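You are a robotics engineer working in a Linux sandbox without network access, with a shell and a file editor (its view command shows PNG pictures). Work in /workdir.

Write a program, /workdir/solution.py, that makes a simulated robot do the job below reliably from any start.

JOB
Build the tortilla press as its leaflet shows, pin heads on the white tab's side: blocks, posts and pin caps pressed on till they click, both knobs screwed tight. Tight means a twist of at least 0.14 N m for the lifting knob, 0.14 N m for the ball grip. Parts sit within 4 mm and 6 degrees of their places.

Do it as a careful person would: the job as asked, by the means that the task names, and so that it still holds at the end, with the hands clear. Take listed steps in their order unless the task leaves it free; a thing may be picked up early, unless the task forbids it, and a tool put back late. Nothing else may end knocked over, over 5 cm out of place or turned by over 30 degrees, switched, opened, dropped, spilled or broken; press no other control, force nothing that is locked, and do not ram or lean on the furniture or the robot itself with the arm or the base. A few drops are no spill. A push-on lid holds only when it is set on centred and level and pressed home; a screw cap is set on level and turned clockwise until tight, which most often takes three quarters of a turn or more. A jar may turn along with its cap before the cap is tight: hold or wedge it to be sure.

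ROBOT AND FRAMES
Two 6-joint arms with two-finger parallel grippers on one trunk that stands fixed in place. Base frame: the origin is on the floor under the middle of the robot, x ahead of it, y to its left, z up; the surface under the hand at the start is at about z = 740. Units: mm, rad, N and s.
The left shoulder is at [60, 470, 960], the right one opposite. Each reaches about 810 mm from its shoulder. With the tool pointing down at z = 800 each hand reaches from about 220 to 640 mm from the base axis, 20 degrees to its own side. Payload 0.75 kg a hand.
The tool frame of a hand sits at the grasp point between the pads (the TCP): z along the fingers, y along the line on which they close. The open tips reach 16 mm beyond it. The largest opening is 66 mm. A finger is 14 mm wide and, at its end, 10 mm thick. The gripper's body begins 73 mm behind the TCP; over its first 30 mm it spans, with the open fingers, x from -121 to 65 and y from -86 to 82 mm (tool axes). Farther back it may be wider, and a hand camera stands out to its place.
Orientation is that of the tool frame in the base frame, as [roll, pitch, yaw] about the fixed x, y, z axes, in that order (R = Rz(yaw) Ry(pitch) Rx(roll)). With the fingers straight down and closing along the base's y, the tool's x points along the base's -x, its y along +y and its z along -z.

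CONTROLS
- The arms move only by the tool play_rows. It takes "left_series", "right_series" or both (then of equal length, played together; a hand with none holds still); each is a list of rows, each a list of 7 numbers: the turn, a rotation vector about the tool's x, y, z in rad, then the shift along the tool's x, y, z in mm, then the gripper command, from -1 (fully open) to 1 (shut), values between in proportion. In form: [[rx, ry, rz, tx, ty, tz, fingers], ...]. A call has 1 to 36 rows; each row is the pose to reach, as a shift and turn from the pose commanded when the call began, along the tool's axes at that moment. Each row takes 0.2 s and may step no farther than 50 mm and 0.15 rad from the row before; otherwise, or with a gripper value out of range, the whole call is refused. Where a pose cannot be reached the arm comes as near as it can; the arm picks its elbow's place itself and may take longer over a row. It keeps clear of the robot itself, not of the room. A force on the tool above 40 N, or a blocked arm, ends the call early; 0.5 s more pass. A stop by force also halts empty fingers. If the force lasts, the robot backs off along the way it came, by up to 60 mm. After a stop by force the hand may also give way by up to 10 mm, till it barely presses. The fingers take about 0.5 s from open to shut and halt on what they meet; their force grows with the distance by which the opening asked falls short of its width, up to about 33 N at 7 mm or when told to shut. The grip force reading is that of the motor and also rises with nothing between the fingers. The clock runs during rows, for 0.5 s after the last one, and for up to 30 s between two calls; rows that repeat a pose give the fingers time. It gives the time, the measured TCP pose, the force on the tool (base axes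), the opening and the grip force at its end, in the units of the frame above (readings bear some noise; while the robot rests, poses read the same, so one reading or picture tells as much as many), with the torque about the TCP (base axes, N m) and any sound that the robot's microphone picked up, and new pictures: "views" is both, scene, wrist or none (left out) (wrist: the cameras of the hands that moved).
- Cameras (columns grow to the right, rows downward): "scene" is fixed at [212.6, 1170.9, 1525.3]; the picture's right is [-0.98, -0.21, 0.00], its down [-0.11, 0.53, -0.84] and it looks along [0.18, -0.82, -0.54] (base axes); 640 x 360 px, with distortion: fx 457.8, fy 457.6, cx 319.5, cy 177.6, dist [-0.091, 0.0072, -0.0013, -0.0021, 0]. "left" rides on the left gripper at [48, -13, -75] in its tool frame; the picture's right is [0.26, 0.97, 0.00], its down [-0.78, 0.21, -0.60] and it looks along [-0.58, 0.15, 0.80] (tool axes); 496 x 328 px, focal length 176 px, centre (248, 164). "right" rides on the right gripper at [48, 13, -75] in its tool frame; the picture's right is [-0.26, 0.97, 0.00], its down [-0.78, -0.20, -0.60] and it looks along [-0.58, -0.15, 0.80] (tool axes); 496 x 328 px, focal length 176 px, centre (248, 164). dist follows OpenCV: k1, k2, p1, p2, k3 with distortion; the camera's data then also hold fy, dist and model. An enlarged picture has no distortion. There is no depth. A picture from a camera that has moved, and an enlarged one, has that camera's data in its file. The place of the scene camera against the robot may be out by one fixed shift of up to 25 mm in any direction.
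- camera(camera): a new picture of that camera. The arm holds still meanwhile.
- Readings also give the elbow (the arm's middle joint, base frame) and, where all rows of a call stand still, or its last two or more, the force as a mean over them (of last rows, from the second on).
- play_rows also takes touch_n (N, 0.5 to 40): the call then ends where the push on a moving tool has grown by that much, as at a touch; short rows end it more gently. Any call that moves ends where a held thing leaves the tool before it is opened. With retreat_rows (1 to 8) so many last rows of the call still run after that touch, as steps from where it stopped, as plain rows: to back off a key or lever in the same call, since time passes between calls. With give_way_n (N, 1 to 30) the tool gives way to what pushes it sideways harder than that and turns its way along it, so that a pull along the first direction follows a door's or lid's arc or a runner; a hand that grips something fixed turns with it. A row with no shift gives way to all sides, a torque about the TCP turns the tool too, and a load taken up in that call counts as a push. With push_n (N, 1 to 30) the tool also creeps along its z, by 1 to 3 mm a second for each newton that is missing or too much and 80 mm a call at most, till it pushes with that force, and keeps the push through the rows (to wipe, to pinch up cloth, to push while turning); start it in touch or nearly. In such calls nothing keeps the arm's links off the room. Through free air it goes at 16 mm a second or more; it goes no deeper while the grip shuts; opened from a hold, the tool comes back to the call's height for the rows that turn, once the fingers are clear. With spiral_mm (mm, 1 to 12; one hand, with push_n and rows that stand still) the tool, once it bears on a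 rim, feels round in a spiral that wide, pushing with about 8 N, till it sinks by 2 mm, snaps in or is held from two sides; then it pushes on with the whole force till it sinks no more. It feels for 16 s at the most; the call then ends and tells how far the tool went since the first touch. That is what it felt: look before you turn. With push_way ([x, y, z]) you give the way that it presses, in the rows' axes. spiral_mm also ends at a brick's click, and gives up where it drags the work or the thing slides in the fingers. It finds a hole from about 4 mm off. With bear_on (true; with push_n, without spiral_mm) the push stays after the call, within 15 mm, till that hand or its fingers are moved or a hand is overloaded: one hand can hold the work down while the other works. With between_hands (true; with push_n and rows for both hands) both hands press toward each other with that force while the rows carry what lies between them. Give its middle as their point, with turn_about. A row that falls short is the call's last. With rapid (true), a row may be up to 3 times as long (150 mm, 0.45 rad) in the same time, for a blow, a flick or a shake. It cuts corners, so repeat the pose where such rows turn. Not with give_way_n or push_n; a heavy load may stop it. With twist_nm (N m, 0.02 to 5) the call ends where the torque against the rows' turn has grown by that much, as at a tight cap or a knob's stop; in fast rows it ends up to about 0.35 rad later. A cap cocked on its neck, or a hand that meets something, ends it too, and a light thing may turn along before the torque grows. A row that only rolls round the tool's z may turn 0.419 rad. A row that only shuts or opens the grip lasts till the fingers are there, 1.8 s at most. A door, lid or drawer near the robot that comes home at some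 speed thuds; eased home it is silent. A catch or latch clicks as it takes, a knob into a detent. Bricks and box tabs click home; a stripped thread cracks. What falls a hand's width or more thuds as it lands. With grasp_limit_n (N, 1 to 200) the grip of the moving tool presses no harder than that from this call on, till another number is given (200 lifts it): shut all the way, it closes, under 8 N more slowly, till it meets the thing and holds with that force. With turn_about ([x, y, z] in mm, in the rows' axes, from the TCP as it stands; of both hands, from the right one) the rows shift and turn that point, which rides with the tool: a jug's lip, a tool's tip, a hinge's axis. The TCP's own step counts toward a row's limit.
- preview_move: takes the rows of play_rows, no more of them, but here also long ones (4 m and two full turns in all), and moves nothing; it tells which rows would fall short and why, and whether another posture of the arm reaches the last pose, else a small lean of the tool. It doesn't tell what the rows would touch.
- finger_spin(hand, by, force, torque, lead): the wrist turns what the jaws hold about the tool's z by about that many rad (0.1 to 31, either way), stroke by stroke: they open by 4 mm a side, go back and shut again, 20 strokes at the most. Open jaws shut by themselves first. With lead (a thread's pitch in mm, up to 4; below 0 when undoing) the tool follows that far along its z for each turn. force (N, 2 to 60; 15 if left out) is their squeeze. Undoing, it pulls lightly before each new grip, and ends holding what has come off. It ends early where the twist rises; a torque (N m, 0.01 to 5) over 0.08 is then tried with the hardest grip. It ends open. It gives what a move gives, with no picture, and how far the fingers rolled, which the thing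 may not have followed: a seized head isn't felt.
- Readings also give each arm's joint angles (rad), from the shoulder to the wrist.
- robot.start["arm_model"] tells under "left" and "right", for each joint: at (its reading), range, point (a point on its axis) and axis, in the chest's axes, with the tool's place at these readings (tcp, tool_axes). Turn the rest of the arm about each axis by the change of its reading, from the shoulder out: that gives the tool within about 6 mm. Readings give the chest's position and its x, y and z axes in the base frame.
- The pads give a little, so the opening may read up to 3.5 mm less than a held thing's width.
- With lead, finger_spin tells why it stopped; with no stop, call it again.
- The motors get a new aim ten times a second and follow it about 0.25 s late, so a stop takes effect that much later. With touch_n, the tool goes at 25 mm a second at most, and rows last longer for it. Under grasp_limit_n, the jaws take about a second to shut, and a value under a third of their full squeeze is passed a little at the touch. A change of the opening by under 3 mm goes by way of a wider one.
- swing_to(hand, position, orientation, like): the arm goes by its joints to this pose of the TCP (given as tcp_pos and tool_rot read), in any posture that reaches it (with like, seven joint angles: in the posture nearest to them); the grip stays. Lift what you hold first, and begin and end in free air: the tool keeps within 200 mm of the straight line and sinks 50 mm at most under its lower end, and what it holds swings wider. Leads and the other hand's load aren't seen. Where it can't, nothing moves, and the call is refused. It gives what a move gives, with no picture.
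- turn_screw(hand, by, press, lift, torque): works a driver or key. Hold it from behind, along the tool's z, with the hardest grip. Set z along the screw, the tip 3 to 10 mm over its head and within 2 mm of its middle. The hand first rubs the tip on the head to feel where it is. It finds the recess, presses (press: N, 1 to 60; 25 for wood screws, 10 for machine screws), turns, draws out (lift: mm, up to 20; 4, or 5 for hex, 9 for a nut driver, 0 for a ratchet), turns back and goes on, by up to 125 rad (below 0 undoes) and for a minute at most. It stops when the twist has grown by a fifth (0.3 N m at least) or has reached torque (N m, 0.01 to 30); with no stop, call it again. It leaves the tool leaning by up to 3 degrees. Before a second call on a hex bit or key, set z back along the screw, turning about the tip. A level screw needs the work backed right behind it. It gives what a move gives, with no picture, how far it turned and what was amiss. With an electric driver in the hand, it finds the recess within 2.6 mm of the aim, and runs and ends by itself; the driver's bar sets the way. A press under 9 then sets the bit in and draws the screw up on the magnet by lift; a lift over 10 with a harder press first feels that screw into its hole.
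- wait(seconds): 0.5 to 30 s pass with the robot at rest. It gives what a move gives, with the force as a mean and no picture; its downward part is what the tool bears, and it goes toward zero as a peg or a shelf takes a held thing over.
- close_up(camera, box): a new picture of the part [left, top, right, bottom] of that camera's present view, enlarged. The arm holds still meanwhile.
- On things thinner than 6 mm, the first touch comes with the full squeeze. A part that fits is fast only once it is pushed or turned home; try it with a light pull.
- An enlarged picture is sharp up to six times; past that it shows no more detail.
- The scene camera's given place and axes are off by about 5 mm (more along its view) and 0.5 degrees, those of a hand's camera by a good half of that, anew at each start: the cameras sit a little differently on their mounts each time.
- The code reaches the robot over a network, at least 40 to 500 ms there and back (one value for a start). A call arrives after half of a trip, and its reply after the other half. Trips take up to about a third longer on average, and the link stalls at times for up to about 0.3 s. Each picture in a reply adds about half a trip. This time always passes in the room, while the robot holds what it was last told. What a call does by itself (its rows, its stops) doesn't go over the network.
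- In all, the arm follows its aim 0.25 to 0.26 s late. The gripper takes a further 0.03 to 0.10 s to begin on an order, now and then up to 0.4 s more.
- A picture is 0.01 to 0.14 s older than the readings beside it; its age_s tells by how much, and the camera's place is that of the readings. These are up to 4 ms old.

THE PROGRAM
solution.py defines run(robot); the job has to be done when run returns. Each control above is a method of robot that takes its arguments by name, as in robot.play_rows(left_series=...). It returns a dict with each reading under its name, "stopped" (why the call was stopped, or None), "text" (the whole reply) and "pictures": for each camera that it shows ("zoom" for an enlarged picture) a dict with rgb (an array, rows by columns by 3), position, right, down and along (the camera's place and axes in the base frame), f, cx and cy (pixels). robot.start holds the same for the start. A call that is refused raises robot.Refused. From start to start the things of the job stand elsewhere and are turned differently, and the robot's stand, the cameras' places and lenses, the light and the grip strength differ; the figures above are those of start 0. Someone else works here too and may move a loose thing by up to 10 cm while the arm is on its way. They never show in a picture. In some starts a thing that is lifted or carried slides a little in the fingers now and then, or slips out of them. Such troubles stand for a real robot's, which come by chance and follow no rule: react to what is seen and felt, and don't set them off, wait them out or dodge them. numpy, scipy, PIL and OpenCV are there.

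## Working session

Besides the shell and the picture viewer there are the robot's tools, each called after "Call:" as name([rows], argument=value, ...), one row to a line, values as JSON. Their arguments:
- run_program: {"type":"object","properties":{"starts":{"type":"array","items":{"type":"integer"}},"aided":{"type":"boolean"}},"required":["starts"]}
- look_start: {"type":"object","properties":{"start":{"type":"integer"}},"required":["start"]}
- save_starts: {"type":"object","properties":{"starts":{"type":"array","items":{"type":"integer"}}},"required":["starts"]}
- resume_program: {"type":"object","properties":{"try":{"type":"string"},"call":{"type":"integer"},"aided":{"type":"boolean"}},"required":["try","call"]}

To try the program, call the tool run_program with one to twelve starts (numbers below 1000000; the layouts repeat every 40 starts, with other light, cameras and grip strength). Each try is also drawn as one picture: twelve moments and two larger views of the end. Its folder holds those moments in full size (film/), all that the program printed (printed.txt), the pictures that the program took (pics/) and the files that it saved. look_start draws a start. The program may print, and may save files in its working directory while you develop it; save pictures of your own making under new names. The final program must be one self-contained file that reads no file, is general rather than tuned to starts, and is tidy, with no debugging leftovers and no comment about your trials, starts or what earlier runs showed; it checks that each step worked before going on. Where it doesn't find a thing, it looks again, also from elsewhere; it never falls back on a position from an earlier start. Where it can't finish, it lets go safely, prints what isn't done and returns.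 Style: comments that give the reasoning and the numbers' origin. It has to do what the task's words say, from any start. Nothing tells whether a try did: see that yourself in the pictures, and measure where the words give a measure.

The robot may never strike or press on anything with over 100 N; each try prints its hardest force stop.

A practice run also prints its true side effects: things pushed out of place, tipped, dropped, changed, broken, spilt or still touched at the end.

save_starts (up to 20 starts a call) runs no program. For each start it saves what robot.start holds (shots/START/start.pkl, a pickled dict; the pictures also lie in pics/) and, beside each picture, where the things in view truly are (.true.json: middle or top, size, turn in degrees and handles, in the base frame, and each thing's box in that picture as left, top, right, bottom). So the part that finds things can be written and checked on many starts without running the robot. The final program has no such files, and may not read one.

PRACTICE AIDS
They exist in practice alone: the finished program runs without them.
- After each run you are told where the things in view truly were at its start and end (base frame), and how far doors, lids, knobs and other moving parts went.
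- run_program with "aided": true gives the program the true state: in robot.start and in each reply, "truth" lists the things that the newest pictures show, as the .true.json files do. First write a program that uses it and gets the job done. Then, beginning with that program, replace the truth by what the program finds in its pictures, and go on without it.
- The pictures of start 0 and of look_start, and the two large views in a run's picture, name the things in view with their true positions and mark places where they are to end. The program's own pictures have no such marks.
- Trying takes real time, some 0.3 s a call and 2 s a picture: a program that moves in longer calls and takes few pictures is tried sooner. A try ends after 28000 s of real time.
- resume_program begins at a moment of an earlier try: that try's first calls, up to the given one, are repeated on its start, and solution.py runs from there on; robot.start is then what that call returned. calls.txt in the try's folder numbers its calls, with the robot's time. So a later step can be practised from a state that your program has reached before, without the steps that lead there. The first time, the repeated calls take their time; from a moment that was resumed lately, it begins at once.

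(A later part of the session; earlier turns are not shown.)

```bash
cd /workdir; cat src/c_vision.py src/d_belief.py
```

```text
# ----------------------------------------------------------------------------------------------
# Fitting shapes to the edges in pictures
# ----------------------------------------------------------------------------------------------
# Brightness and two colour differences. The colours count double: shadows and wood grain are
# mostly steps in brightness, the outlines of the parts are steps in colour too.
OPPONENT = np.array([[0.33, 0.34, 0.33], [1.6, -1.6, 0.0], [0.8, 0.8, -1.6]], np.float32)

# The materials as Gaussians over (log R/G, log G/B, log G), with the table's own colour moved to
# TABLE_TINT: name, mean, standard deviations, correlations (first with second, first with third,
# second with third).
TABLE_TINT = np.array([0.19, 0.28])
MATERIALS = [
    ("table", (0.19, 0.28, 5.08), (0.03, 0.05, 0.25), (0.6, -0.4, -0.3)),
    ("dark", (0.34, 0.21, 4.3), (0.08, 0.11, 0.35), (0.85, 0.0, 0.0)),
    ("oak", (0.39, 0.50, 4.65), (0.08, 0.12, 0.35), (0.7, -0.4, -0.3)),
    ("white", (0.04, 0.03, 5.3), (0.04, 0.05, 0.25), (0.5, 0.0, 0.0)),
    ("grey", (0.03, -0.02, 4.6), (0.08, 0.10, 0.4), (0.7, 0.0, 0.0)),
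    ("black", (0.03, -0.02, 3.5), (0.11, 0.13, 0.4), (0.6, 0.0, 0.0)),
    ("green", (-0.55, 0.42, 4.4), (0.22, 0.14, 0.4), (-0.5, 0.0, 0.0)),
    ("red", (1.05, 0.05, 3.9), (0.25, 0.10, 0.4), (0.3, -0.5, 0.0)),
]
# What each kind of piece may look like.
LOOKS = {"dark": ("dark",), "oak": ("oak",), "dowel": ("table", "oak"), "white": ("white", "grey"),
         "steel": ("white", "grey", "black"), "black": ("black", "grey"), "green": ("green",),
         "red": ("red",), "table": ("table",)}


def log_colours(rgb):
    logs = np.log(np.asarray(rgb, np.float32) + 6)
    return np.stack([logs[..., 0] - logs[..., 1], logs[..., 1] - logs[..., 2], logs[..., 1]], -1)


def table_tint(rgb):
    """The colour cast of a camera, from the table's colour in a wide picture (mean shift)."""
    values, mode = log_colours(rgb[::3, ::3]).reshape(-1, 3), np.r_[TABLE_TINT, 5.1]
    for width in (1.6, 1.2, 1.0, 1.0, 1.0):
        weights = np.exp(-0.5 * (((values - mode) / (width * np.array([0.05, 0.08, 0.3]))) ** 2).sum(1))
        mode = weights @ values / (weights.sum() + 1e-9)
    return mode[:2] - TABLE_TINT


class Picture:
    def __init__(self, data, tint=(0.0, 0.0)):
        self.rgb = np.asarray(data["rgb"], np.uint8)
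        self.height, self.width = self.rgb.shape[:2]
        self.f, self.centre = data["f"], np.array([data["cx"], data["cy"]]) - 0.5
        self.read = frame(square(np.array([data["right"], data["down"], data["along"]]).T),
                          data["position"])
        smooth = cv2.GaussianBlur(self.rgb.astype(np.float32), (0, 0), 0.6)
        self.colours = smooth @ OPPONENT.T
        self.logs = log_colours(smooth) - np.float32([*tint, 0])
        self.steps, self.odds = None, None

    def looks(self, kind):
        """For each pixel the chance that it shows this kind of piece."""
        if self.odds is None:
            odds = {}
            for name, mean, deviations, (ab, ac, bc) in MATERIALS:
                cover = np.outer(deviations, deviations) * [[1, ab, ac], [ab, 1, bc], [ac, bc, 1]]
                whiten = np.linalg.inv(np.linalg.cholesky(cover)).astype(np.float32)
                far = (((self.logs - np.float32(mean)) @ whiten.T) ** 2) @ np.ones(3, np.float32)
                # Student's t with 9 degrees of freedom: shadows and glare lie far out.
                odds[name] = odds.get(name, 0) + np.linalg.det(whiten) / (1 + far / 9) ** 6
            total = sum(odds.values()) + np.float32(0.02)
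            self.odds = {look: sum(odds[name] for name in names) / total for look, names in LOOKS.items()}
        return self.odds[kind]

    def project(self, points):
        return self.f * points[..., :2] / np.maximum(points[..., 2:], 1.0) + self.centre

    def rays(self, pixels):
        flat = (np.asarray(pixels, float) - self.centre) / self.f
        return np.concatenate([flat, np.ones_like(flat[..., :1])], -1)

    def inside(self, pixels, margin=0):
        return ((pixels >= margin) & (pixels <= np.array([self.width, self.height]) - 1 - margin)).all(-1)

    def sample(self, image, pixels):
        flat = pixels.reshape(len(pixels), -1, 2).astype(np.float32)
        values = cv2.remap(image, flat, None, cv2.INTER_LINEAR, borderMode=cv2.BORDER_REPLICATE)
        return values.reshape(pixels.shape[:-1] + image.shape[2:])

    def step_maps(self):
        """For 8 directions: how strong a step across that direction each pixel shows (0 to 1)."""
        if self.steps is None:
            smooth = cv2.GaussianBlur(self.colours, (0, 0), 0.7)
            level = cv2.GaussianBlur(smooth[..., 0], (0, 0), 2.0)[..., None] + 20
            du = cv2.Sobel(smooth, cv2.CV_32F, 1, 0, scale=1 / 8) / level
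            dv = cv2.Sobel(smooth, cv2.CV_32F, 0, 1, scale=1 / 8) / level
            uu, uv, vv = (du * du).sum(-1), (du * dv).sum(-1), (dv * dv).sum(-1)
            self.steps = np.zeros((8,) + uu.shape, np.float32)
            for k in range(8):
                c, s = np.cos(k * np.pi / 8), np.sin(k * np.pi / 8)
                across = c * c * uu + 2 * c * s * uv + s * s * vv
                along = uu + vv - across
                strength = np.sqrt(np.maximum(across - 4 * along, 0))
                self.steps[k] = cv2.dilate(strength / (strength + 0.04), np.ones((3, 3)))
        return self.steps

    def find_steps(self, pixels, normals, kinds, span):
        """The four best steps within span pixels across each point: offsets and strengths. On an
        outline, a step counts in full only where the piece's colour ends at it."""
        offsets = np.arange(-span - 2, span + 3)
        tangents = normals[:, ::-1] * [1, -1]
        grid = (pixels[:, None, None] + offsets[:, None, None] * normals[:, None, None]
                + np.array([-1.5, 0, 1.5])[:, None] * tangents[:, None, None])
        profile = self.sample(self.colours, grid).mean(2)
        slope = np.linalg.norm(profile[:, 2:] - profile[:, :-2], axis=-1) / 2
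        before, peak, after = slope[:, :-2], slope[:, 1:-1], slope[:, 2:]
        level = (profile[:, :-4, 0] + profile[:, 4:, 0]) / 2 + 20
        strength = np.where((peak > before) & (peak >= after), peak / level, 0)
        at = offsets[2:-2] + np.clip((after - before) / (2 * (2 * peak - before - after) + 1e-6), -0.5, 0.5)
        strength = strength ** 2 / (strength ** 2 + 0.035 ** 2)
        for kind in set(kinds) - {""}:
            which = kinds == kind
            own = self.sample(self.looks(kind), grid[which]).mean(2)
            strength[which] *= 0.2 + 0.8 * np.clip(1.5 * (own[:, :-4] - own[:, 4:]), 0, 1)
        best = np.argsort(-strength, 1)[:, :4]
        return np.take_along_axis(at, best, 1), np.take_along_axis(strength, best, 1)


class Outline:
    """Points along the visible edges of a shape in one picture."""

    def __init__(self, picture, shape, pose, blockers=(), spacing=4.0, most=400):
        """pose and the blockers' poses are given in the camera's frame."""
        eye = inv(pose)[:3, 3]
        starts, ends, out, piece = shape.edges(eye)
        a, b = apply(pose, starts), apply(pose, ends)
        length = np.linalg.norm(picture.project(a) - picture.project(b), axis=1)
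        length = np.minimum(length, 3 * picture.width) * (np.maximum(a[:, 2], b[:, 2]) > 20)
        total = np.r_[0, np.cumsum(length)]
        along = np.arange(spacing / 2, total[-1], spacing)
        edge = np.searchsorted(total, along, "right") - 1
        share = (along - total[edge]) / length[edge]
        points = starts[edge] + share[:, None] * (ends - starts)[edge]
        seen = apply(pose, points)
        keep = np.flatnonzero((seen[:, 2] > 20) & picture.inside(picture.project(seen), 4)
                              & (points[:, 2] > shape.true_from))
        keep = keep[~shape.hides(points[keep], eye, piece[edge[keep]])]
        for other, other_pose in blockers:
            back = inv(other_pose)
            keep = keep[~other.hides(apply(back, seen[keep]), back[:3, 3])]
        self.in_view = len(keep) / max(len(along), 1)
        if len(keep) > most:
            spacing *= len(keep) / most
            keep = keep[np.linspace(0, len(keep) - 1, most).astype(int)]
        edge = edge[keep]
        self.scale = picture.f / seen[keep, 2]
        # Neighbouring points err alike: 32 pixels or 12 mm of an edge are worth one reading.
        self.worth = spacing / np.maximum(32, 12 * self.scale)
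        self.picture, self.points, self.piece = picture, points[keep], piece[edge]
        self.ways, self.out = unit(ends - starts)[edge], out[edge]
        self.pixels = picture.project(seen[keep])
        tangents = unit(picture.project(apply(pose, self.points + 0.1 * self.ways)) - self.pixels)
        self.normals = tangents[:, ::-1] * [1, -1]
        outward = picture.project(apply(pose, self.points + 0.1 * self.out)) - self.pixels
        self.normals *= np.where(np.sum(outward * self.normals, 1) < 0, -1, 1)[:, None]
        self.outer = self.out.any(1)
        self.kinds = np.where(self.outer, np.array([p.colour or "" for p in shape.pieces])[self.piece], "")

    def best_shift(self, reach):
        """The shift in pixels, up to reach, that lays the outline best on the picture's steps."""
        maps = self.picture.step_maps()
        bins = np.round(np.arctan2(self.normals[:, 1], self.normals[:, 0]) / (np.pi / 8)).astype(int) % 8
        rim, size = reach + 4, 2 * reach + 1
        padded = np.pad(maps, ((0, 0), (rim, rim), (rim, rim)), constant_values=0.2)
        own = {kind: np.pad(self.picture.looks(kind), rim, mode="edge") for kind in set(self.kinds) - {""}}

        def window(image, pixel):
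            u, v = np.round(pixel).astype(int) + 4
            return image[v:v + size, u:u + size]

        score = np.zeros((size, size), np.float32)
        for k, pixel, normal, kind in zip(bins, self.pixels, self.normals, self.kinds):
            if kind:
                ends = window(own[kind], pixel - 3 * normal) - window(own[kind], pixel + 3 * normal)
                score += window(padded[k], pixel) * (0.2 + 0.8 * np.maximum(ends, 0))
            else:
                score += 0.4 * window(padded[k], pixel)
        score = cv2.GaussianBlur(score, (0, 0), 1.0)
        v, u = np.mgrid[-reach:reach + 1, -reach:reach + 1]
        best = np.argmax(score * (1 - 0.15 * (u * u + v * v) / reach ** 2))
        return np.array([u.flat[best], v.flat[best]], float)

    def rates(self, pose):
        """Pixels that each point moves in u and v for a shift and turn of the shape in its own axes."""
        seen = apply(pose, self.points)
        slope = np.zeros((len(seen), 2, 3))
        slope[:, 0, 0] = slope[:, 1, 1] = 1
        slope[:, :, 2] = -seen[:, :2] / seen[:, 2:]
        slope = (slope * (self.picture.f / seen[:, 2])[:, None, None]) @ pose[:3, :3]
        return np.concatenate([slope, np.cross(self.points[:, None], slope)], 2)


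def nudged(pose, step):
    return pose @ frame(rot(step[3:]), step[:3])


def own_difference(A, B):
    D = inv(A) @ B
    return np.r_[D[:3, 3], rotvec(D)]


class Fit:
    """The pose of a shape in the camera's frame, from pictures taken at one place.

    spread is the covariance of the guess, as a shift and turn in the shape's own axes.
    support is the share of the visible outline that found its edge."""

    def __init__(self, pictures, shape, guess, spread, blockers=(), start=None, slide=True):
        self.pose = guess if start is None else start
        self.support, self.count, self.spread = 0.0, 0, spread
        weight = np.linalg.inv(spread)
        widest = sorted(pictures, key=lambda picture: picture.f)[:1]
        if slide:
            self.slide(widest[0], shape, spread, blockers)
        for used, span, widths in ((widest, 20, (12, 8, 5)), (pictures, 9, (4, 2.5, 1.5)),
                                   (pictures, 4, (1.5, 1.0, 0.8))):
            self.outlines = [Outline(picture, shape, self.pose, blockers) for picture in used]
            self.outlines = [outline for outline in self.outlines if len(outline.points)]
            self.count = sum(len(outline.points) for outline in self.outlines)
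            if self.count < 8:
                self.support = 0.0
                continue
            found = [o.picture.find_steps(o.pixels, o.normals, o.kinds, span) for o in self.outlines]
            offsets, strengths = (np.vstack(column) for column in zip(*found))
            rates = np.vstack([np.einsum("nk,nkj->nj", o.normals, o.rates(self.pose)) for o in self.outlines])
            trust = np.concatenate([np.where(o.outer, 1.0, 0.5) * o.worth for o in self.outlines])
            scale = np.concatenate([o.scale for o in self.outlines])
            prior, step = own_difference(guess, self.pose), np.zeros(6)
            for width in np.repeat(widths, 3):
                # The shapes themselves are good to about 0.1 mm.
                error = np.hypot(0.5 * width, 0.1 * scale)
                misses = (offsets - (rates @ step)[:, None]) / error[:, None]
                odds = strengths * np.exp(-0.5 * (misses / 2) ** 2)
                shares = odds / (odds.sum(1, keepdims=True) + 0.1)
                worth = trust / error ** 2
                information = (rates.T * (shares.sum(1) * worth)) @ rates + weight
                step = np.linalg.solve(information, rates.T @ ((shares * offsets).sum(1) * worth) - weight @ prior)
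            self.pose, self.spread = nudged(self.pose, step), np.linalg.inv(information)
            self.hits = (strengths * np.exp(-0.5 * (misses / 3) ** 2)).max(1)
            self.support = float(np.average(self.hits, weights=trust))
        off = own_difference(guess, self.pose)
        self.surprise = float(np.sqrt(off @ weight @ off))

    def slide(self, picture, shape, spread, blockers):
        """A first, wide search: the outline slides over the picture as a whole."""
        outline = Outline(picture, shape, self.pose, blockers, most=200)
        if len(outline.points) < 8:
            return
        rates = outline.rates(self.pose).mean(0)
        pixel_spread = rates @ spread @ rates.T
        reach = int(np.clip(3 * np.sqrt(np.linalg.eigvalsh(pixel_spread)[-1]), 4, 90))
        gain = spread @ rates.T @ np.linalg.inv(pixel_spread + 0.01 * np.eye(2))
        self.pose = nudged(self.pose, gain @ outline.best_shift(reach))


def carry(T):
    """Takes a small shift and turn of one frame to that of a frame which stands at T in it."""
    R, p = T[:3, :3], T[:3, 3]
    A = np.zeros((6, 6))
    A[:3, :3] = A[3:, 3:] = R.T
    A[:3, 3:] = R.T @ np.cross(np.eye(3), p).T
    return A


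def carried(spread, T):
    return carry(T) @ spread @ carry(T).T


def spread_of(shifts, degrees):
    return np.diag(np.r_[np.ones(3) * shifts, np.ones(3) * degrees * DEG] ** 2)
# ----------------------------------------------------------------------------------------------
# What is known: a Kalman filter over the arms' errors and the poses of all things
# ----------------------------------------------------------------------------------------------
class Belief:
    """The unknowns come in sixes. Each six belongs to an Offset, which holds its best value."""
    SIZE = 6 * 32

    def __init__(self):
        self.cover, self.offsets = np.zeros((self.SIZE, self.SIZE)), []

    def spread(self, rates):
        return rates @ self.cover @ rates.T

    def settle(self, rates, before, change, after):
        """Something that depends on the unknowns by these rates was known with the covariance
        before. A measurement changed it, and left the covariance after."""
        gain = self.cover @ rates.T @ np.linalg.inv(before)
        for offset, step in zip(self.offsets, (gain @ change).reshape(-1, 6)):
            offset.nudge(step)
        cover = self.cover - gain @ (before - after) @ gain.T
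        self.cover = (cover + cover.T) / 2

    def observe(self, rates, miss, errors):
        before = self.spread(rates) + np.diag(np.square(errors))
        self.settle(rates, before, np.asarray(miss, float), 0 * before)


class Offset:
    """Six unknowns: a pose, or a value for each joint."""

    def __init__(self, belief, value, spread):
        self.belief, self.slot = belief, slice(6 * len(belief.offsets), 6 * len(belief.offsets) + 6)
        belief.offsets.append(self)
        self.rates = np.eye(belief.SIZE)[self.slot]
        self.reset(value, spread)

    def nudge(self, step):
        self.value = nudged(self.value, step) if self.value.ndim == 2 else self.value + step

    def loosen(self, spread, keep=1.0):
        self.belief.cover[self.slot] *= keep
        self.belief.cover[:, self.slot] *= keep
        self.belief.cover[self.slot, self.slot] += spread

    def reset(self, value, spread):
        self.value = np.array(value, float)
        self.loosen(spread, keep=0.0)

    def follow(self, value, rates):
        """From now on it stands for something that depends on the unknowns by these rates."""
        change = np.eye(self.belief.SIZE)
        change[self.slot] = rates
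        self.value, self.belief.cover = value, change @ self.belief.cover @ change.T

    def upon(self, pose, rates):
        return pose @ self.value, carry(self.value) @ rates + self.rates


def relative(outer, inner):
    """One (pose, rates) pair as seen from another."""
    pose = inv(outer[0]) @ inner[0]
    return pose, inner[1] - carry(pose) @ outer[1]


ROOM = (np.eye(4), np.zeros((6, Belief.SIZE)))


class Thing:
    """A part. It rides on its holder: an arm, another part, or nothing."""

    def __init__(self, belief, kind, pose, spread):
        self.kind, self.holder, self.place = kind, None, Offset(belief, pose, spread)

    def shape(self):
        return SHAPES[self.kind]

    @property
    def pose(self):
        return self.place.value if self.holder is None else self.holder.pose @ self.place.value

    @property
    def root(self):
        return self.holder.root if isinstance(self.holder, Thing) else self

    @property
    def middle(self):
        return apply(self.pose, self.shape.middle)

    def known(self):
        return self.place.upon(*(ROOM if self.holder is None else self.holder.known()))

    def ride_on(self, holder):
        self.place.follow(*relative(ROOM if holder is None else holder.known(), self.known()))
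        self.holder = holder

    def loosen(self, shifts, degrees):
        """It may have moved by so much, about its middle and along the room's axes."""
        self.place.loosen(carried(spread_of(shifts, degrees), inv(shift(*self.middle)) @ self.pose))
```

```bash
cd /workdir; cat src/e_arm.py src/f_world.py
```

```text
# ----------------------------------------------------------------------------------------------
# The arms
# ----------------------------------------------------------------------------------------------
# Lengths from the robot's arm model: shoulder to elbow, elbow to wrist, wrist to TCP.
UPPER_ARM, FOREARM, WRIST = np.array([59.55, 0.0, 300.0]), 300.0, 199.8
JOINTS = [0, 1, 3, 4, 5, 6]          # the readings' third angle is always 0
# Measured in free motion: how far each joint gives way (rad for each N m).
GIVE = np.array([14, 8, 7, 17, 17, 65]) / 1000
OPEN = 66.0
# The robot's own stand reaches this far ahead and this high (probed with preview_move, plus 12 mm).
STAND = (180.0, 858.0)
HAND_CORNERS = np.vstack([piece.corners for piece in HAND_BODY])


class Trouble(Exception):
    """A step didn't work out; it may be tried again. lost is a thing that has to be looked for."""

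    def __init__(self, what, lost=None):
        super().__init__(what)
        self.lost = lost


def about_y(angle):
    c, s = np.cos(angle), np.sin(angle)
    return np.array([[c, 0, s], [0, 1, 0], [-s, 0, c]])


def about_z(angle):
    c, s = np.cos(angle), np.sin(angle)
    return np.array([[c, -s, 0], [s, c, 0], [0, 0, 1]])


class Posture:
    def __init__(self, arm, q):
        waist = about_z(-arm.sign * q[0])
        self.upper = waist @ about_y(q[1])
        self.fore = waist @ about_y(q[1] + q[2])
        rolled = self.fore @ about_z(-arm.sign * q[3])
        R = rolled @ about_y(q[4]) @ about_z(-arm.sign * q[5])
        self.elbow = arm.shoulder + self.upper @ UPPER_ARM
        self.wrist = self.elbow + FOREARM * self.fore[:, 2]
        self.tool = frame(R, self.wrist + WRIST * R[:, 2])
        self.axes = np.array([-arm.sign * Z, waist[:, 1], waist[:, 1], -arm.sign * self.fore[:, 2],
                              rolled[:, 1], -arm.sign * R[:, 2]])
        self.pivots = np.array([arm.shoulder] * 2 + [self.elbow] + [self.wrist] * 3)

    def rates(self, point):
        """The shift of a point on the hand, and the hand's turn, for a turn of each joint."""
        return np.vstack([np.cross(self.axes, point - self.pivots).T, self.axes.T])

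    def torques(self, point, force, torque=(0, 0, 0)):
        return self.rates(point).T @ np.r_[np.asarray(force) / 1000, torque]

    def sag(self):
        """How far each command must lie from its joint to bear the arm's weight (fitted to the
        readings in many postures)."""
        links = np.array([self.upper[:, 2], self.fore[:, 2], self.tool[:3, 2]])
        weights = [[0, 0, 0], [15.5, 12, 3.8], [0, 9.5, 2.4], [0, 0, 7], [0, 0, 6], [0, 0, 0]]
        return np.sum(self.axes @ np.cross(links, Z).T * weights, 1) / 1000

    def friction(self):
        """How far each joint trails its command as it moves; the shoulder does so more under load."""
        return np.array([3, 7.7 + 340 * abs(self.sag()[1]), 7.5, 3, 3.5, 3]) / 1000


class Arm:
    """Joint angles here are always those that the motors read; poses are the true ones, as far
    as the pictures have told the difference."""

    def __init__(self, link, belief, side, start):
        self.link, self.side, self.sign = link, side, 1 if side == "left" else -1
        self.shoulder = np.round(start["chest position"]) + (60, 470 * self.sign, 0)
        self.q, self.opening = None, OPEN
        # The part in the fingers, the same if the arm bears it, and how and how wide it is held.
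        self.held = self.load = self.hold = self.width = None
        self.zero = Offset(belief, np.zeros(6), np.diag(np.array([1, 1, 1, 2.5, 2.5, 2.5]) * DEG) ** 2)
        self.flex = Offset(belief, [0, -0.42, -0.44, 0, 0, 0], np.diag([0, 0.25, 0.27, 0.6, 0.5, 0]) ** 2)
        self.drift = Offset(belief, np.zeros(6), spread_of(0.8, 0.25))
        self.read(start)
        self.lens = Picture(start["pictures"][side])
        self.tint = table_tint(self.lens.rgb)
        self.read_mount = inv(Posture(self, self.q).tool) @ self.lens.read
        self.mount = Offset(belief, self.read_mount, spread_of(2.5, 0.3))
        self.command, self.ways, self.trims = self.felt_command, np.ones(6, int), np.zeros((2, 6))

    # Where the arm is
    def angles(self, tool):
        """The joint angles that give a pose (or each of an array of them), with the elbow up and the
        wrist bent down. Out of reach, the elbow's angle says so by being straight."""
        x, y, z = np.moveaxis(tool[..., :3, 3] - WRIST * tool[..., :3, 2] - self.shoulder, -1, 0)
        upper, out = np.linalg.norm(UPPER_ARM), np.hypot(x, y)
        bend = np.arccos(np.clip((out ** 2 + z ** 2 - upper ** 2 - FOREARM ** 2) / (2 * upper * FOREARM), -1, 1))
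        lean = np.arctan2(out, z) - np.arctan2(FOREARM * np.sin(bend), upper + FOREARM * np.cos(bend))
        crank, heading = np.arctan2(UPPER_ARM[0], UPPER_ARM[2]), np.arctan2(y, x)
        c, s, cos, sin = np.cos(heading), np.sin(heading), np.cos(lean + bend), np.sin(lean + bend)
        fore = np.stack([c * cos, s * cos, -sin, -s, c, 0 * c, c * sin, s * sin, cos], -1)
        R = fore.reshape(x.shape + (3, 3)) @ tool[..., :3, :3]
        return np.stack([-self.sign * heading, lean - crank, bend + crank,
                         -self.sign * np.arctan2(R[..., 1, 2], R[..., 0, 2]), np.arccos(np.clip(R[..., 2, 2], -1, 1)),
                         -self.sign * np.arctan2(R[..., 2, 1], -R[..., 2, 0])], -1)

    def sag(self, q, force=(0, 0, 0)):
        """As Posture.sag, with the load's weight and a force that the TCP exerts."""
        posture, weight = Posture(self, q), WEIGHTS.get(self.load.kind, 0) if self.load else 0
        return posture.sag() + GIVE * posture.torques(posture.tool[:3, 3], force + weight * Z)

    def true_posture(self, q):
        return Posture(self, q + self.zero.value + self.flex.value * self.sag(q))

    def pose_at(self, q):
        return nudged(self.true_posture(q).tool, self.drift.value)

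    def solve(self, tool):
        q = self.angles(tool @ inv(nudged(np.eye(4), self.drift.value))) - self.zero.value
        return q - self.flex.value * self.sag(q)

    def effort(self, tool):
        """How awkward a pose is: 0 is easy, infinite is out of reach. Near a straight elbow or wrist
        the joints must go far for a small step of the hand, and friction spoils the aim."""
        _, _, elbow, twist, bend, roll = np.moveaxis(self.angles(tool) - self.zero.value, -1, 0)
        room = np.stack([elbow - 0.42, 1.9 - abs(twist), bend - 0.2, 2.1 - bend, 2.95 - abs(roll)], -1)
        cost = np.clip(1 - room / [0.55, 1.0, 0.4, 0.2, 0.3], 0, 1) ** 2 @ [3, 1, 1, 1, 1]
        x, z = (tool[..., k, :3] @ HAND_CORNERS.T + tool[..., k, 3:] for k in (0, 2))
        free = (tool[..., 0, 3] > 205) & ((x > STAND[0]) | (z > STAND[1])).all(-1)
        return np.where(free & (room.min(-1) > 0), cost, np.inf)[()]

    @property
    def pose(self):
        return self.pose_at(self.q)

    @property
    def eye(self):
        return self.pose @ self.mount.value

    def known(self):
        posture = self.true_posture(self.q)
        rates = np.kron(np.eye(2), posture.tool[:3, :3].T) @ posture.rates(posture.tool[:3, 3])
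        return self.pose, rates @ self.zero.rates + rates * self.sag(self.q) @ self.flex.rates + self.drift.rates

    def known_eye(self):
        return self.mount.upon(*self.known())

    def read(self, reply):
        def value(name):
            return reply[f"{self.side}_{name}"]

        roll, pitch, yaw = value("tool_rot")
        tool = frame(rot(yaw * Z) @ rot(pitch * Y) @ rot(roll * X), value("tcp_pos"))
        self.arrive(self.angles(tool))
        self.gap = value("finger_gap")
        self.force = np.array(reply.get(f"{self.side}_mean force", value("wrist_force")), float)
        self.twist = -float(np.dot(value("torque"), tool[:3, 2]))
        # The forces are reckoned from the motors, so they tell how far off the command lies.
        posture = Posture(self, self.q)
        self.strain = GIVE * posture.torques(posture.wrist, self.force, value("torque"))
        self.felt_command = Posture(self, self.q + posture.sag() - self.strain).tool

    def arrive(self, q):
        """The error that the joints' zeros and flex don't explain changes over about 150 mm."""
        if self.q is not None:
            way = difference(Posture(self, self.q).tool, Posture(self, q).tool)
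            keep = np.exp(-(np.linalg.norm(way[:3]) + 150 * np.linalg.norm(way[3:])) / 150)
            self.drift.value *= keep
            self.drift.loosen((1 - keep ** 2) * spread_of(0.8, 0.25), keep)
        self.q = q

    # Moving
    def lead(self, q, force=(0, 0, 0)):
        """The joints' commands that bring them to these angles, with a force at the TCP. Each is
        led by its friction in the way that it is going, and by what has been learnt about that way."""
        return q + self.sag(q, force) + (2 * self.ways - 1) * Posture(self, q).friction() + self.trims[self.ways, range(6)]

    def commands(self, path):
        poses, before = [], self.q
        for q in path:
            self.ways, before = np.where(np.abs(q - before) > 0.0004, q > before, self.ways), q
            poses.append(Posture(self, self.lead(q)).tool)
        return poses

    def rows(self, poses):
        """The poses, with more put in wherever a step is longer than a row may be."""
        steps, before = [], self.command
        for pose in poses:
            way = own_difference(before, pose)
            limit = 0.41 if np.abs(way[:5]).max() < 1e-6 else 0.145
            count = int(max(np.linalg.norm(way[:3]) / 48, np.linalg.norm(way[3:]) / limit)) + 1
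            steps += [between(before, pose, (k + 1) / count) for k in range(count)]
            before = pose
        return steps

    def series(self, poses):
        ways = [own_difference(self.command, pose) for pose in poses]
        return [[*map(float, way[3:]), *map(float, way[:3]), float(1 - 2 * self.opening / OPEN)] for way in ways]

    def play(self, poses, **options):
        """Goes through commanded poses; tells whether it came to the last."""
        while poses:
            poses = self.rows(poses)
            now, poses = poses[:36], poses[36:]
            if not self.link.play({self: now}, **options):
                return False
        return True

    def follow(self, path, **options):
        return self.play(self.commands(path), **options)

    def line(self, goal, speed=150.0, ease=True, start=None):
        """Joint angles for a straight way to a pose, slow at its end; speed in mm a second."""
        start = self.pose if start is None else start
        way = difference(start, goal)
        length = max(np.linalg.norm(way[:3]), 200 * np.linalg.norm(way[3:]), 1e-6)
        left, step = [0.0], 1.5 if ease else speed / 5
        while left[-1] + step < length:
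            left.append(left[-1] + step)
            step = min(2 * step, speed / 5)
        return [self.solve(between(goal, start, rest / length)) for rest in left[::-1]]

    def miss(self, goal, point):
        """How far a point of the hand (in its own axes) is from where the goal has it, and the turn."""
        return difference(self.pose @ shift(*point), goal @ shift(*point))

    def close_in(self, goal, way, within, point=(0, 0, 0), tries=8):
        """Brings a point of the hand within so many mm of a goal, from which it will go on along a way.
        The joints stick and slip by 2 to 4 mrad, so small corrections fail. But a slow run-up
        from the same side ends in much the same place each time, and that can be trimmed."""
        q = self.solve(goal)
        back = self.solve(moved(goal, -3 * way)) - q
        self.ways = np.where(np.abs(back) > 0.0005, back < 0, self.ways)
        back -= (2 * self.ways - 1) * (2 * Posture(self, q).friction() + 0.009)
        for count in range(tries):
            aim = self.lead(q)
            if not self.play([Posture(self, aim + share * back).tool for share in (0.6, 1, 0.7, 0.4, 0.2, 0.1, 0, 0)]):
                return False
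            self.learn(q, 0.35 if count else 0.7)
            miss = self.miss(goal, point)
            along = miss[:3] @ way
            if max(np.linalg.norm(miss[:3] - along * way), abs(along) / 2.5, 40 * np.linalg.norm(miss[3:])) < within:
                break
        return True

    def learn(self, q, share):
        """The joints should have come to these angles. Most of the miss holds for either way."""
        step = share * np.clip(q - self.q, -0.02, 0.02)
        self.trims += 0.75 * step
        self.trims[self.ways, range(6)] += 0.25 * step

    def glide(self, goal, speed=60.0, **options):
        """Straight on to a pose. Joints that have hardly any way to go are left as they stick."""
        path = self.line(goal, speed)
        way = path[-1] - self.solve(frame(goal[:3, :3], self.pose[:3, 3]))
        way = np.where(np.abs(path[-1] - self.q) > 0.02, path[-1] - self.q, way)
        self.ways = np.where(np.abs(way) > 0.008, way > 0, self.ways)
        return self.play([Posture(self, self.lead(q)).tool for q in path + path[-1:]], **options)

    def leaning(self, goal, force, yielding=False):
        """Commands that lean on what holds the hand at a goal. They are worked out joint by joint,
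        so that the force has no part that would shove the work sideways. A yielding hand only
        stands against the force: it is not helped over its own friction."""
        q = self.solve(goal)
        aim = q + self.sag(q, force) + self.trims.mean(0) if yielding else self.lead(q, force)
        return [Posture(self, q).tool for q in np.linspace(self.angles(self.command), aim, 6)[[1, 2, 3, 4, 5, 5, 5]]]

    def set_fingers(self, opening, rows=2, **options):
        self.opening = float(np.clip(opening, 0, OPEN))
        self.play([self.command] * rows, **options)

    # Looking
    def shoot(self, points=None, margin=0.0, finest=0.2):
        """A picture of these points of the room with a margin round them, or of the whole view.
        It is not enlarged beyond finest mm to a pixel."""
        size = np.array([self.lens.width, self.lens.height], float)
        middle, share = size / 2, 1.0
        if points is not None:
            seen = apply(inv(self.eye), points)
            pixels, depth = self.lens.project(seen), np.maximum(seen[:, 2:], 30)
            room = 1.2 * margin * self.lens.f / depth
            low, high = np.clip((pixels - room).min(0), 0, size), np.clip((pixels + room).max(0), 0, size)
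            share = np.clip(max(*(high - low) / size, finest * self.lens.f / np.median(depth)), 1 / 6, 1)
            middle = np.clip((low + high) / 2, share * size / 2, size - share * size / 2)
        corners = np.r_[middle - share * size / 2, middle + share * size / 2].clip(0, np.r_[size, size])
        reply = self.link.call("close_up", camera=self.side, box=[float(v) for v in corners])
        picture = Picture(reply["pictures"]["zoom"], self.tint)
        self.arrive(self.angles(picture.read @ inv(self.read_mount)))
        return picture


class Link:
    """Calls the robot and hands the readings to both arms. It also keeps count of the sounds:
    a part snaps as it clicks home, and pops if it comes loose again."""

    def __init__(self, robot):
        self.robot, self.arms, self.reply, self.clicked, self.cracked = robot, [], robot.start, 0, False

    def call(self, control, **arguments):
        self.reply = getattr(self.robot, control)(**arguments)
        sounds = " ".join(line for line in self.reply["text"].splitlines() if line.startswith("heard"))
        self.clicked += sounds.count("snap") - sounds.count("pop")
        self.cracked |= "crack" in sounds
        if "clock" in self.reply:
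            for arm in self.arms:
                arm.read(self.reply)
        return self.reply

    def play(self, moves, **options):
        """One call of rows, for one arm or both; tells whether they were all played."""
        series = {f"{arm.side}_series": arm.series(poses) for arm, poses in moves.items()}
        stopped = self.call("play_rows", **series, **options)["stopped"]
        for arm, poses in moves.items():
            # After a stop the robot takes the measured pose for its command.
            arm.command = Posture(arm, arm.q).tool if stopped else poses[-1]
        for arm in self.arms:
            if arm.held and arm.gap < arm.width - 6:
                part = arm.held
                part.ride_on(None)
                arm.held = arm.load = None
                raise Trouble(f"the {part.kind} slipped out of the fingers", lost=part)
        return not stopped
# ----------------------------------------------------------------------------------------------
# The room: what is in the way, and what the cameras see of it
# ----------------------------------------------------------------------------------------------
EDGES = (250.0, -255.0)   # the table's near and right edges
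FOREARM_SHAPE = Shape([box((-35, 35), (-35, 35), (-30, FOREARM))], margin=5)


def gap_between(shape, pose, others, enough):
    """The clearance between a shape and others, or enough."""
    points = apply(pose, shape.skin)
    low, high = points.min(0), points.max(0)
    for other, other_pose in others:
        middle = apply(other_pose, other.middle)
        if enough > 0 and np.linalg.norm(middle - middle.clip(low, high)) < other.reach + enough:
            enough = other.distance(apply(inv(other_pose), points), enough)
            enough = shape.distance(apply(inv(pose) @ other_pose, other.skin), enough)
    return enough


def nearest(shape, pose, others, enough):
    """The same, with the table among the others."""
    return gap_between(shape, pose, others, min(enough, (shape.skin @ pose[2, :3]).min() + pose[2, 3] - TABLE))


class World:
    def __init__(self, robot):
        self.link, self.belief, self.things = Link(robot), Belief(), []
        self.arms = self.link.arms = [Arm(self.link, self.belief, side, robot.start) for side in ("left", "right")]

    def other(self, arm):
        return self.arms[arm is self.arms[0]]

    def all(self, kind):
        return [thing for thing in self.things if thing.kind == kind]

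    def add(self, kind, pose, spread):
        self.things.append(Thing(self.belief, kind, pose, spread))
        return self.things[-1]

    # Moving about
    def obstacles(self, arm=None, skip=()):
        found = [(thing.shape, thing.pose) for thing in self.things if thing not in skip and not (arm and thing is arm.load)]
        if arm:
            other = self.other(arm)
            posture = other.true_posture(other.q)
            found += [(hand(round(other.gap)), other.pose), (FOREARM_SHAPE, frame(posture.fore, posture.elbow))]
        return found

    def tops(self, skip):
        """A function that tells how high the things within 20 mm of points stand. Beyond the
        table's edges nothing can be put down."""
        image = np.full((300, 200), TABLE, np.float32)
        pieces = [apply(pose, piece.corners) for shape, pose in self.obstacles(skip=skip) for piece in shape.pieces]
        for corners in sorted(pieces, key=lambda corners: corners[:, 2].max()):
            outline = cv2.convexHull(np.round((corners[:, :2] - (100, -500)) / 4).astype(np.int32))
            cv2.fillConvexPoly(image, outline, float(corners[:, 2].max()))
        image = cv2.dilate(image, cv2.getStructuringElement(cv2.MORPH_ELLIPSE, (11, 11)))

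        def tops(points, edges=True):
            cells = np.round((points[..., :2] - (100, -500)) / 4).astype(int).clip(0, (199, 299))
            off = edges & (points[..., :2] < np.add(EDGES, 15)).any(-1)
            return np.where(off, np.inf, image[cells[..., 1], cells[..., 0]])

        return tops

    def clearance(self, arm, tools, enough, skip=()):
        """How near the hand and its load come to anything in these poses, or enough."""
        obstacles = self.obstacles(arm, skip)
        for tool in tools:
            enough = nearest(hand(round(max(arm.gap, arm.opening))), tool, obstacles, enough)
            if arm.load:
                enough = nearest(arm.load.shape, tool @ arm.load.place.value, obstacles, enough)
        return enough

    def travel(self, arm, goal):
        """Up, across by the joints, and down; no higher than is needed to pass 20 mm clear of
        everything, so that a part that slips has no long fall."""
        def raised(pose, height):
            if height <= pose[2, 3]:
                return pose
            pose = moved(pose, (height - pose[2, 3]) * Z)
            for _ in range(12):
                if arm.angles(pose)[2] < 0.45:
                    pose = moved(pose, 8 * unit((arm.shoulder - pose[:3, 3]) * [1, 1, 0]))
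            return pose

        start = arm.pose
        lowest = min(start[2, 3], goal[2, 3])
        for height in np.arange(lowest, max(lowest + 1, TABLE + 300), 20):
            first, last = raised(start, height), raised(goal, height)
            a, b = arm.solve(first), arm.solve(last)
            coarse = [arm.pose_at(q) for q in np.linspace(a, b, 9)]
            steps = np.array([difference(*pair) for pair in zip(coarse, coarse[1:])]).reshape(8, 2, 3)
            count = int(8 * (np.linalg.norm(steps, axis=2) / [44, 0.135]).max()) + 1
            if self.clearance(arm, [arm.pose_at(q) for q in np.linspace(a, b, 2 * count + 1)], 20) >= 20:
                break
        path = [arm.q] + ([] if first is start else arm.line(first, 200, ease=False))
        path += list(np.linspace(a, b, count + 1)[1:])
        path += [] if last is goal else arm.line(goal, 200, ease=False, start=last)
        # Shorter steps at the end, so that the arm doesn't swing past the goal.
        return arm.follow(path[1:-1] + [path[-2] + share * (path[-1] - path[-2]) for share in (0.6, 0.9, 1.0)])

    def park(self, arm):
        goal = frame(DOWN, (330, 440 * arm.sign, TABLE + 270))
        if np.linalg.norm(arm.pose[:3, 3] - goal[:3, 3]) > 50:
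            self.travel(arm, goal)

    # Seeing
    def blockers(self, arm, thing):
        back = inv(arm.eye)
        others = self.obstacles(arm, [thing])
        if arm.load not in (None, thing):
            others.append((arm.load.shape, arm.load.pose))
        return [(fingers(round(arm.gap)), inv(arm.mount.value))] + [(shape, back @ pose) for shape, pose in others]

    def expect(self, arm, thing):
        """Where a thing should be in the camera's frame, the rates, and how sure that is."""
        guess, rates = relative(arm.known_eye(), thing.known())
        return guess, rates, self.belief.spread(rates) + spread_of(0.05, 0.02)

    def frame_up(self, arm, thing, near=None):
        """A picture of what can be seen of a thing, or of that much of it near a point."""
        guess, _, spread = self.expect(arm, thing)
        outline = Outline(arm.lens, thing.shape, guess, self.blockers(arm, thing), spacing=2)
        points = apply(thing.pose, outline.points if len(outline.points) > 3 else thing.shape.corners)
        if near is not None:
            distance = np.linalg.norm(points - near, axis=1)
            points = points[distance < max(80, np.percentile(distance, 50))]
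        return arm.shoot(points, 4 + 2.5 * np.sqrt(np.trace(spread[:3, :3]) / 2))

    def fit(self, arm, thing, pictures, least=0.6):
        """Finds a thing near where it is expected, and learns from it."""
        guess, rates, spread = self.expect(arm, thing)
        fit = Fit(pictures, thing.shape, guess, spread, self.blockers(arm, thing))
        found = fit.support >= least and fit.surprise < 5.5
        if found:
            self.belief.settle(rates, spread, own_difference(guess, fit.pose), fit.spread)
        return found

    def in_sight(self, arm, thing):
        """How many mm of a thing's edges the camera should see."""
        outline = Outline(arm.lens, thing.shape, self.expect(arm, thing)[0], self.blockers(arm, thing), most=2000)
        return np.sum(4 / outline.scale)

    def see(self, arm, thing, near=None):
        least = 0.3 if thing.kind in PIN_LENGTH else 0.35 if thing is arm.held and thing.kind == "knob" else 0.45 if thing is arm.held else 0.5
        return self.fit(arm, thing, [self.frame_up(arm, thing, near)], least)

    def find_fingers(self, arm):
        """The fingertips in the picture tell how the camera sits on the hand."""
        shape = fingers(round(arm.gap))
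        picture = arm.shoot(apply(arm.pose, [(0, side * (arm.gap / 2 + 8), 8) for side in (1, -1)]), 12)
        guess, rates = relative(arm.known_eye(), arm.known())
        spread = self.belief.spread(rates) + spread_of(0.3, 0.1)
        fit = Fit([picture], shape, guess, spread)
        if fit.support > 0.6:
            self.belief.settle(rates, spread, own_difference(guess, fit.pose), fit.spread)
        return fit.support > 0.6

    def viewpoints(self, arm, target, distance, leans=(0, 25), aims=(8, 24)):
        """Poses of the hand that show a point in the open part of its picture, with their effort.
        lean is the tool's angle from upright, aim the angle between the line of sight and the tool."""
        views = []
        for yaw, lean, aim in itertools.product(range(0, 360, 30), leans, aims):
            R = rot(yaw * DEG * Z) @ DOWN @ rot(-lean * DEG * Y)
            sight = unit([-np.sin(aim * DEG), -0.1 * np.sign(arm.mount.value[1, 3]), np.cos(aim * DEG)])
            tool = frame(R, target - R @ (arm.mount.value[:3, 3] + distance * sight))
            if np.isfinite(arm.effort(tool)):
                views.append((arm.effort(tool), tool))
        return sorted(views, key=lambda view: view[0])
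```

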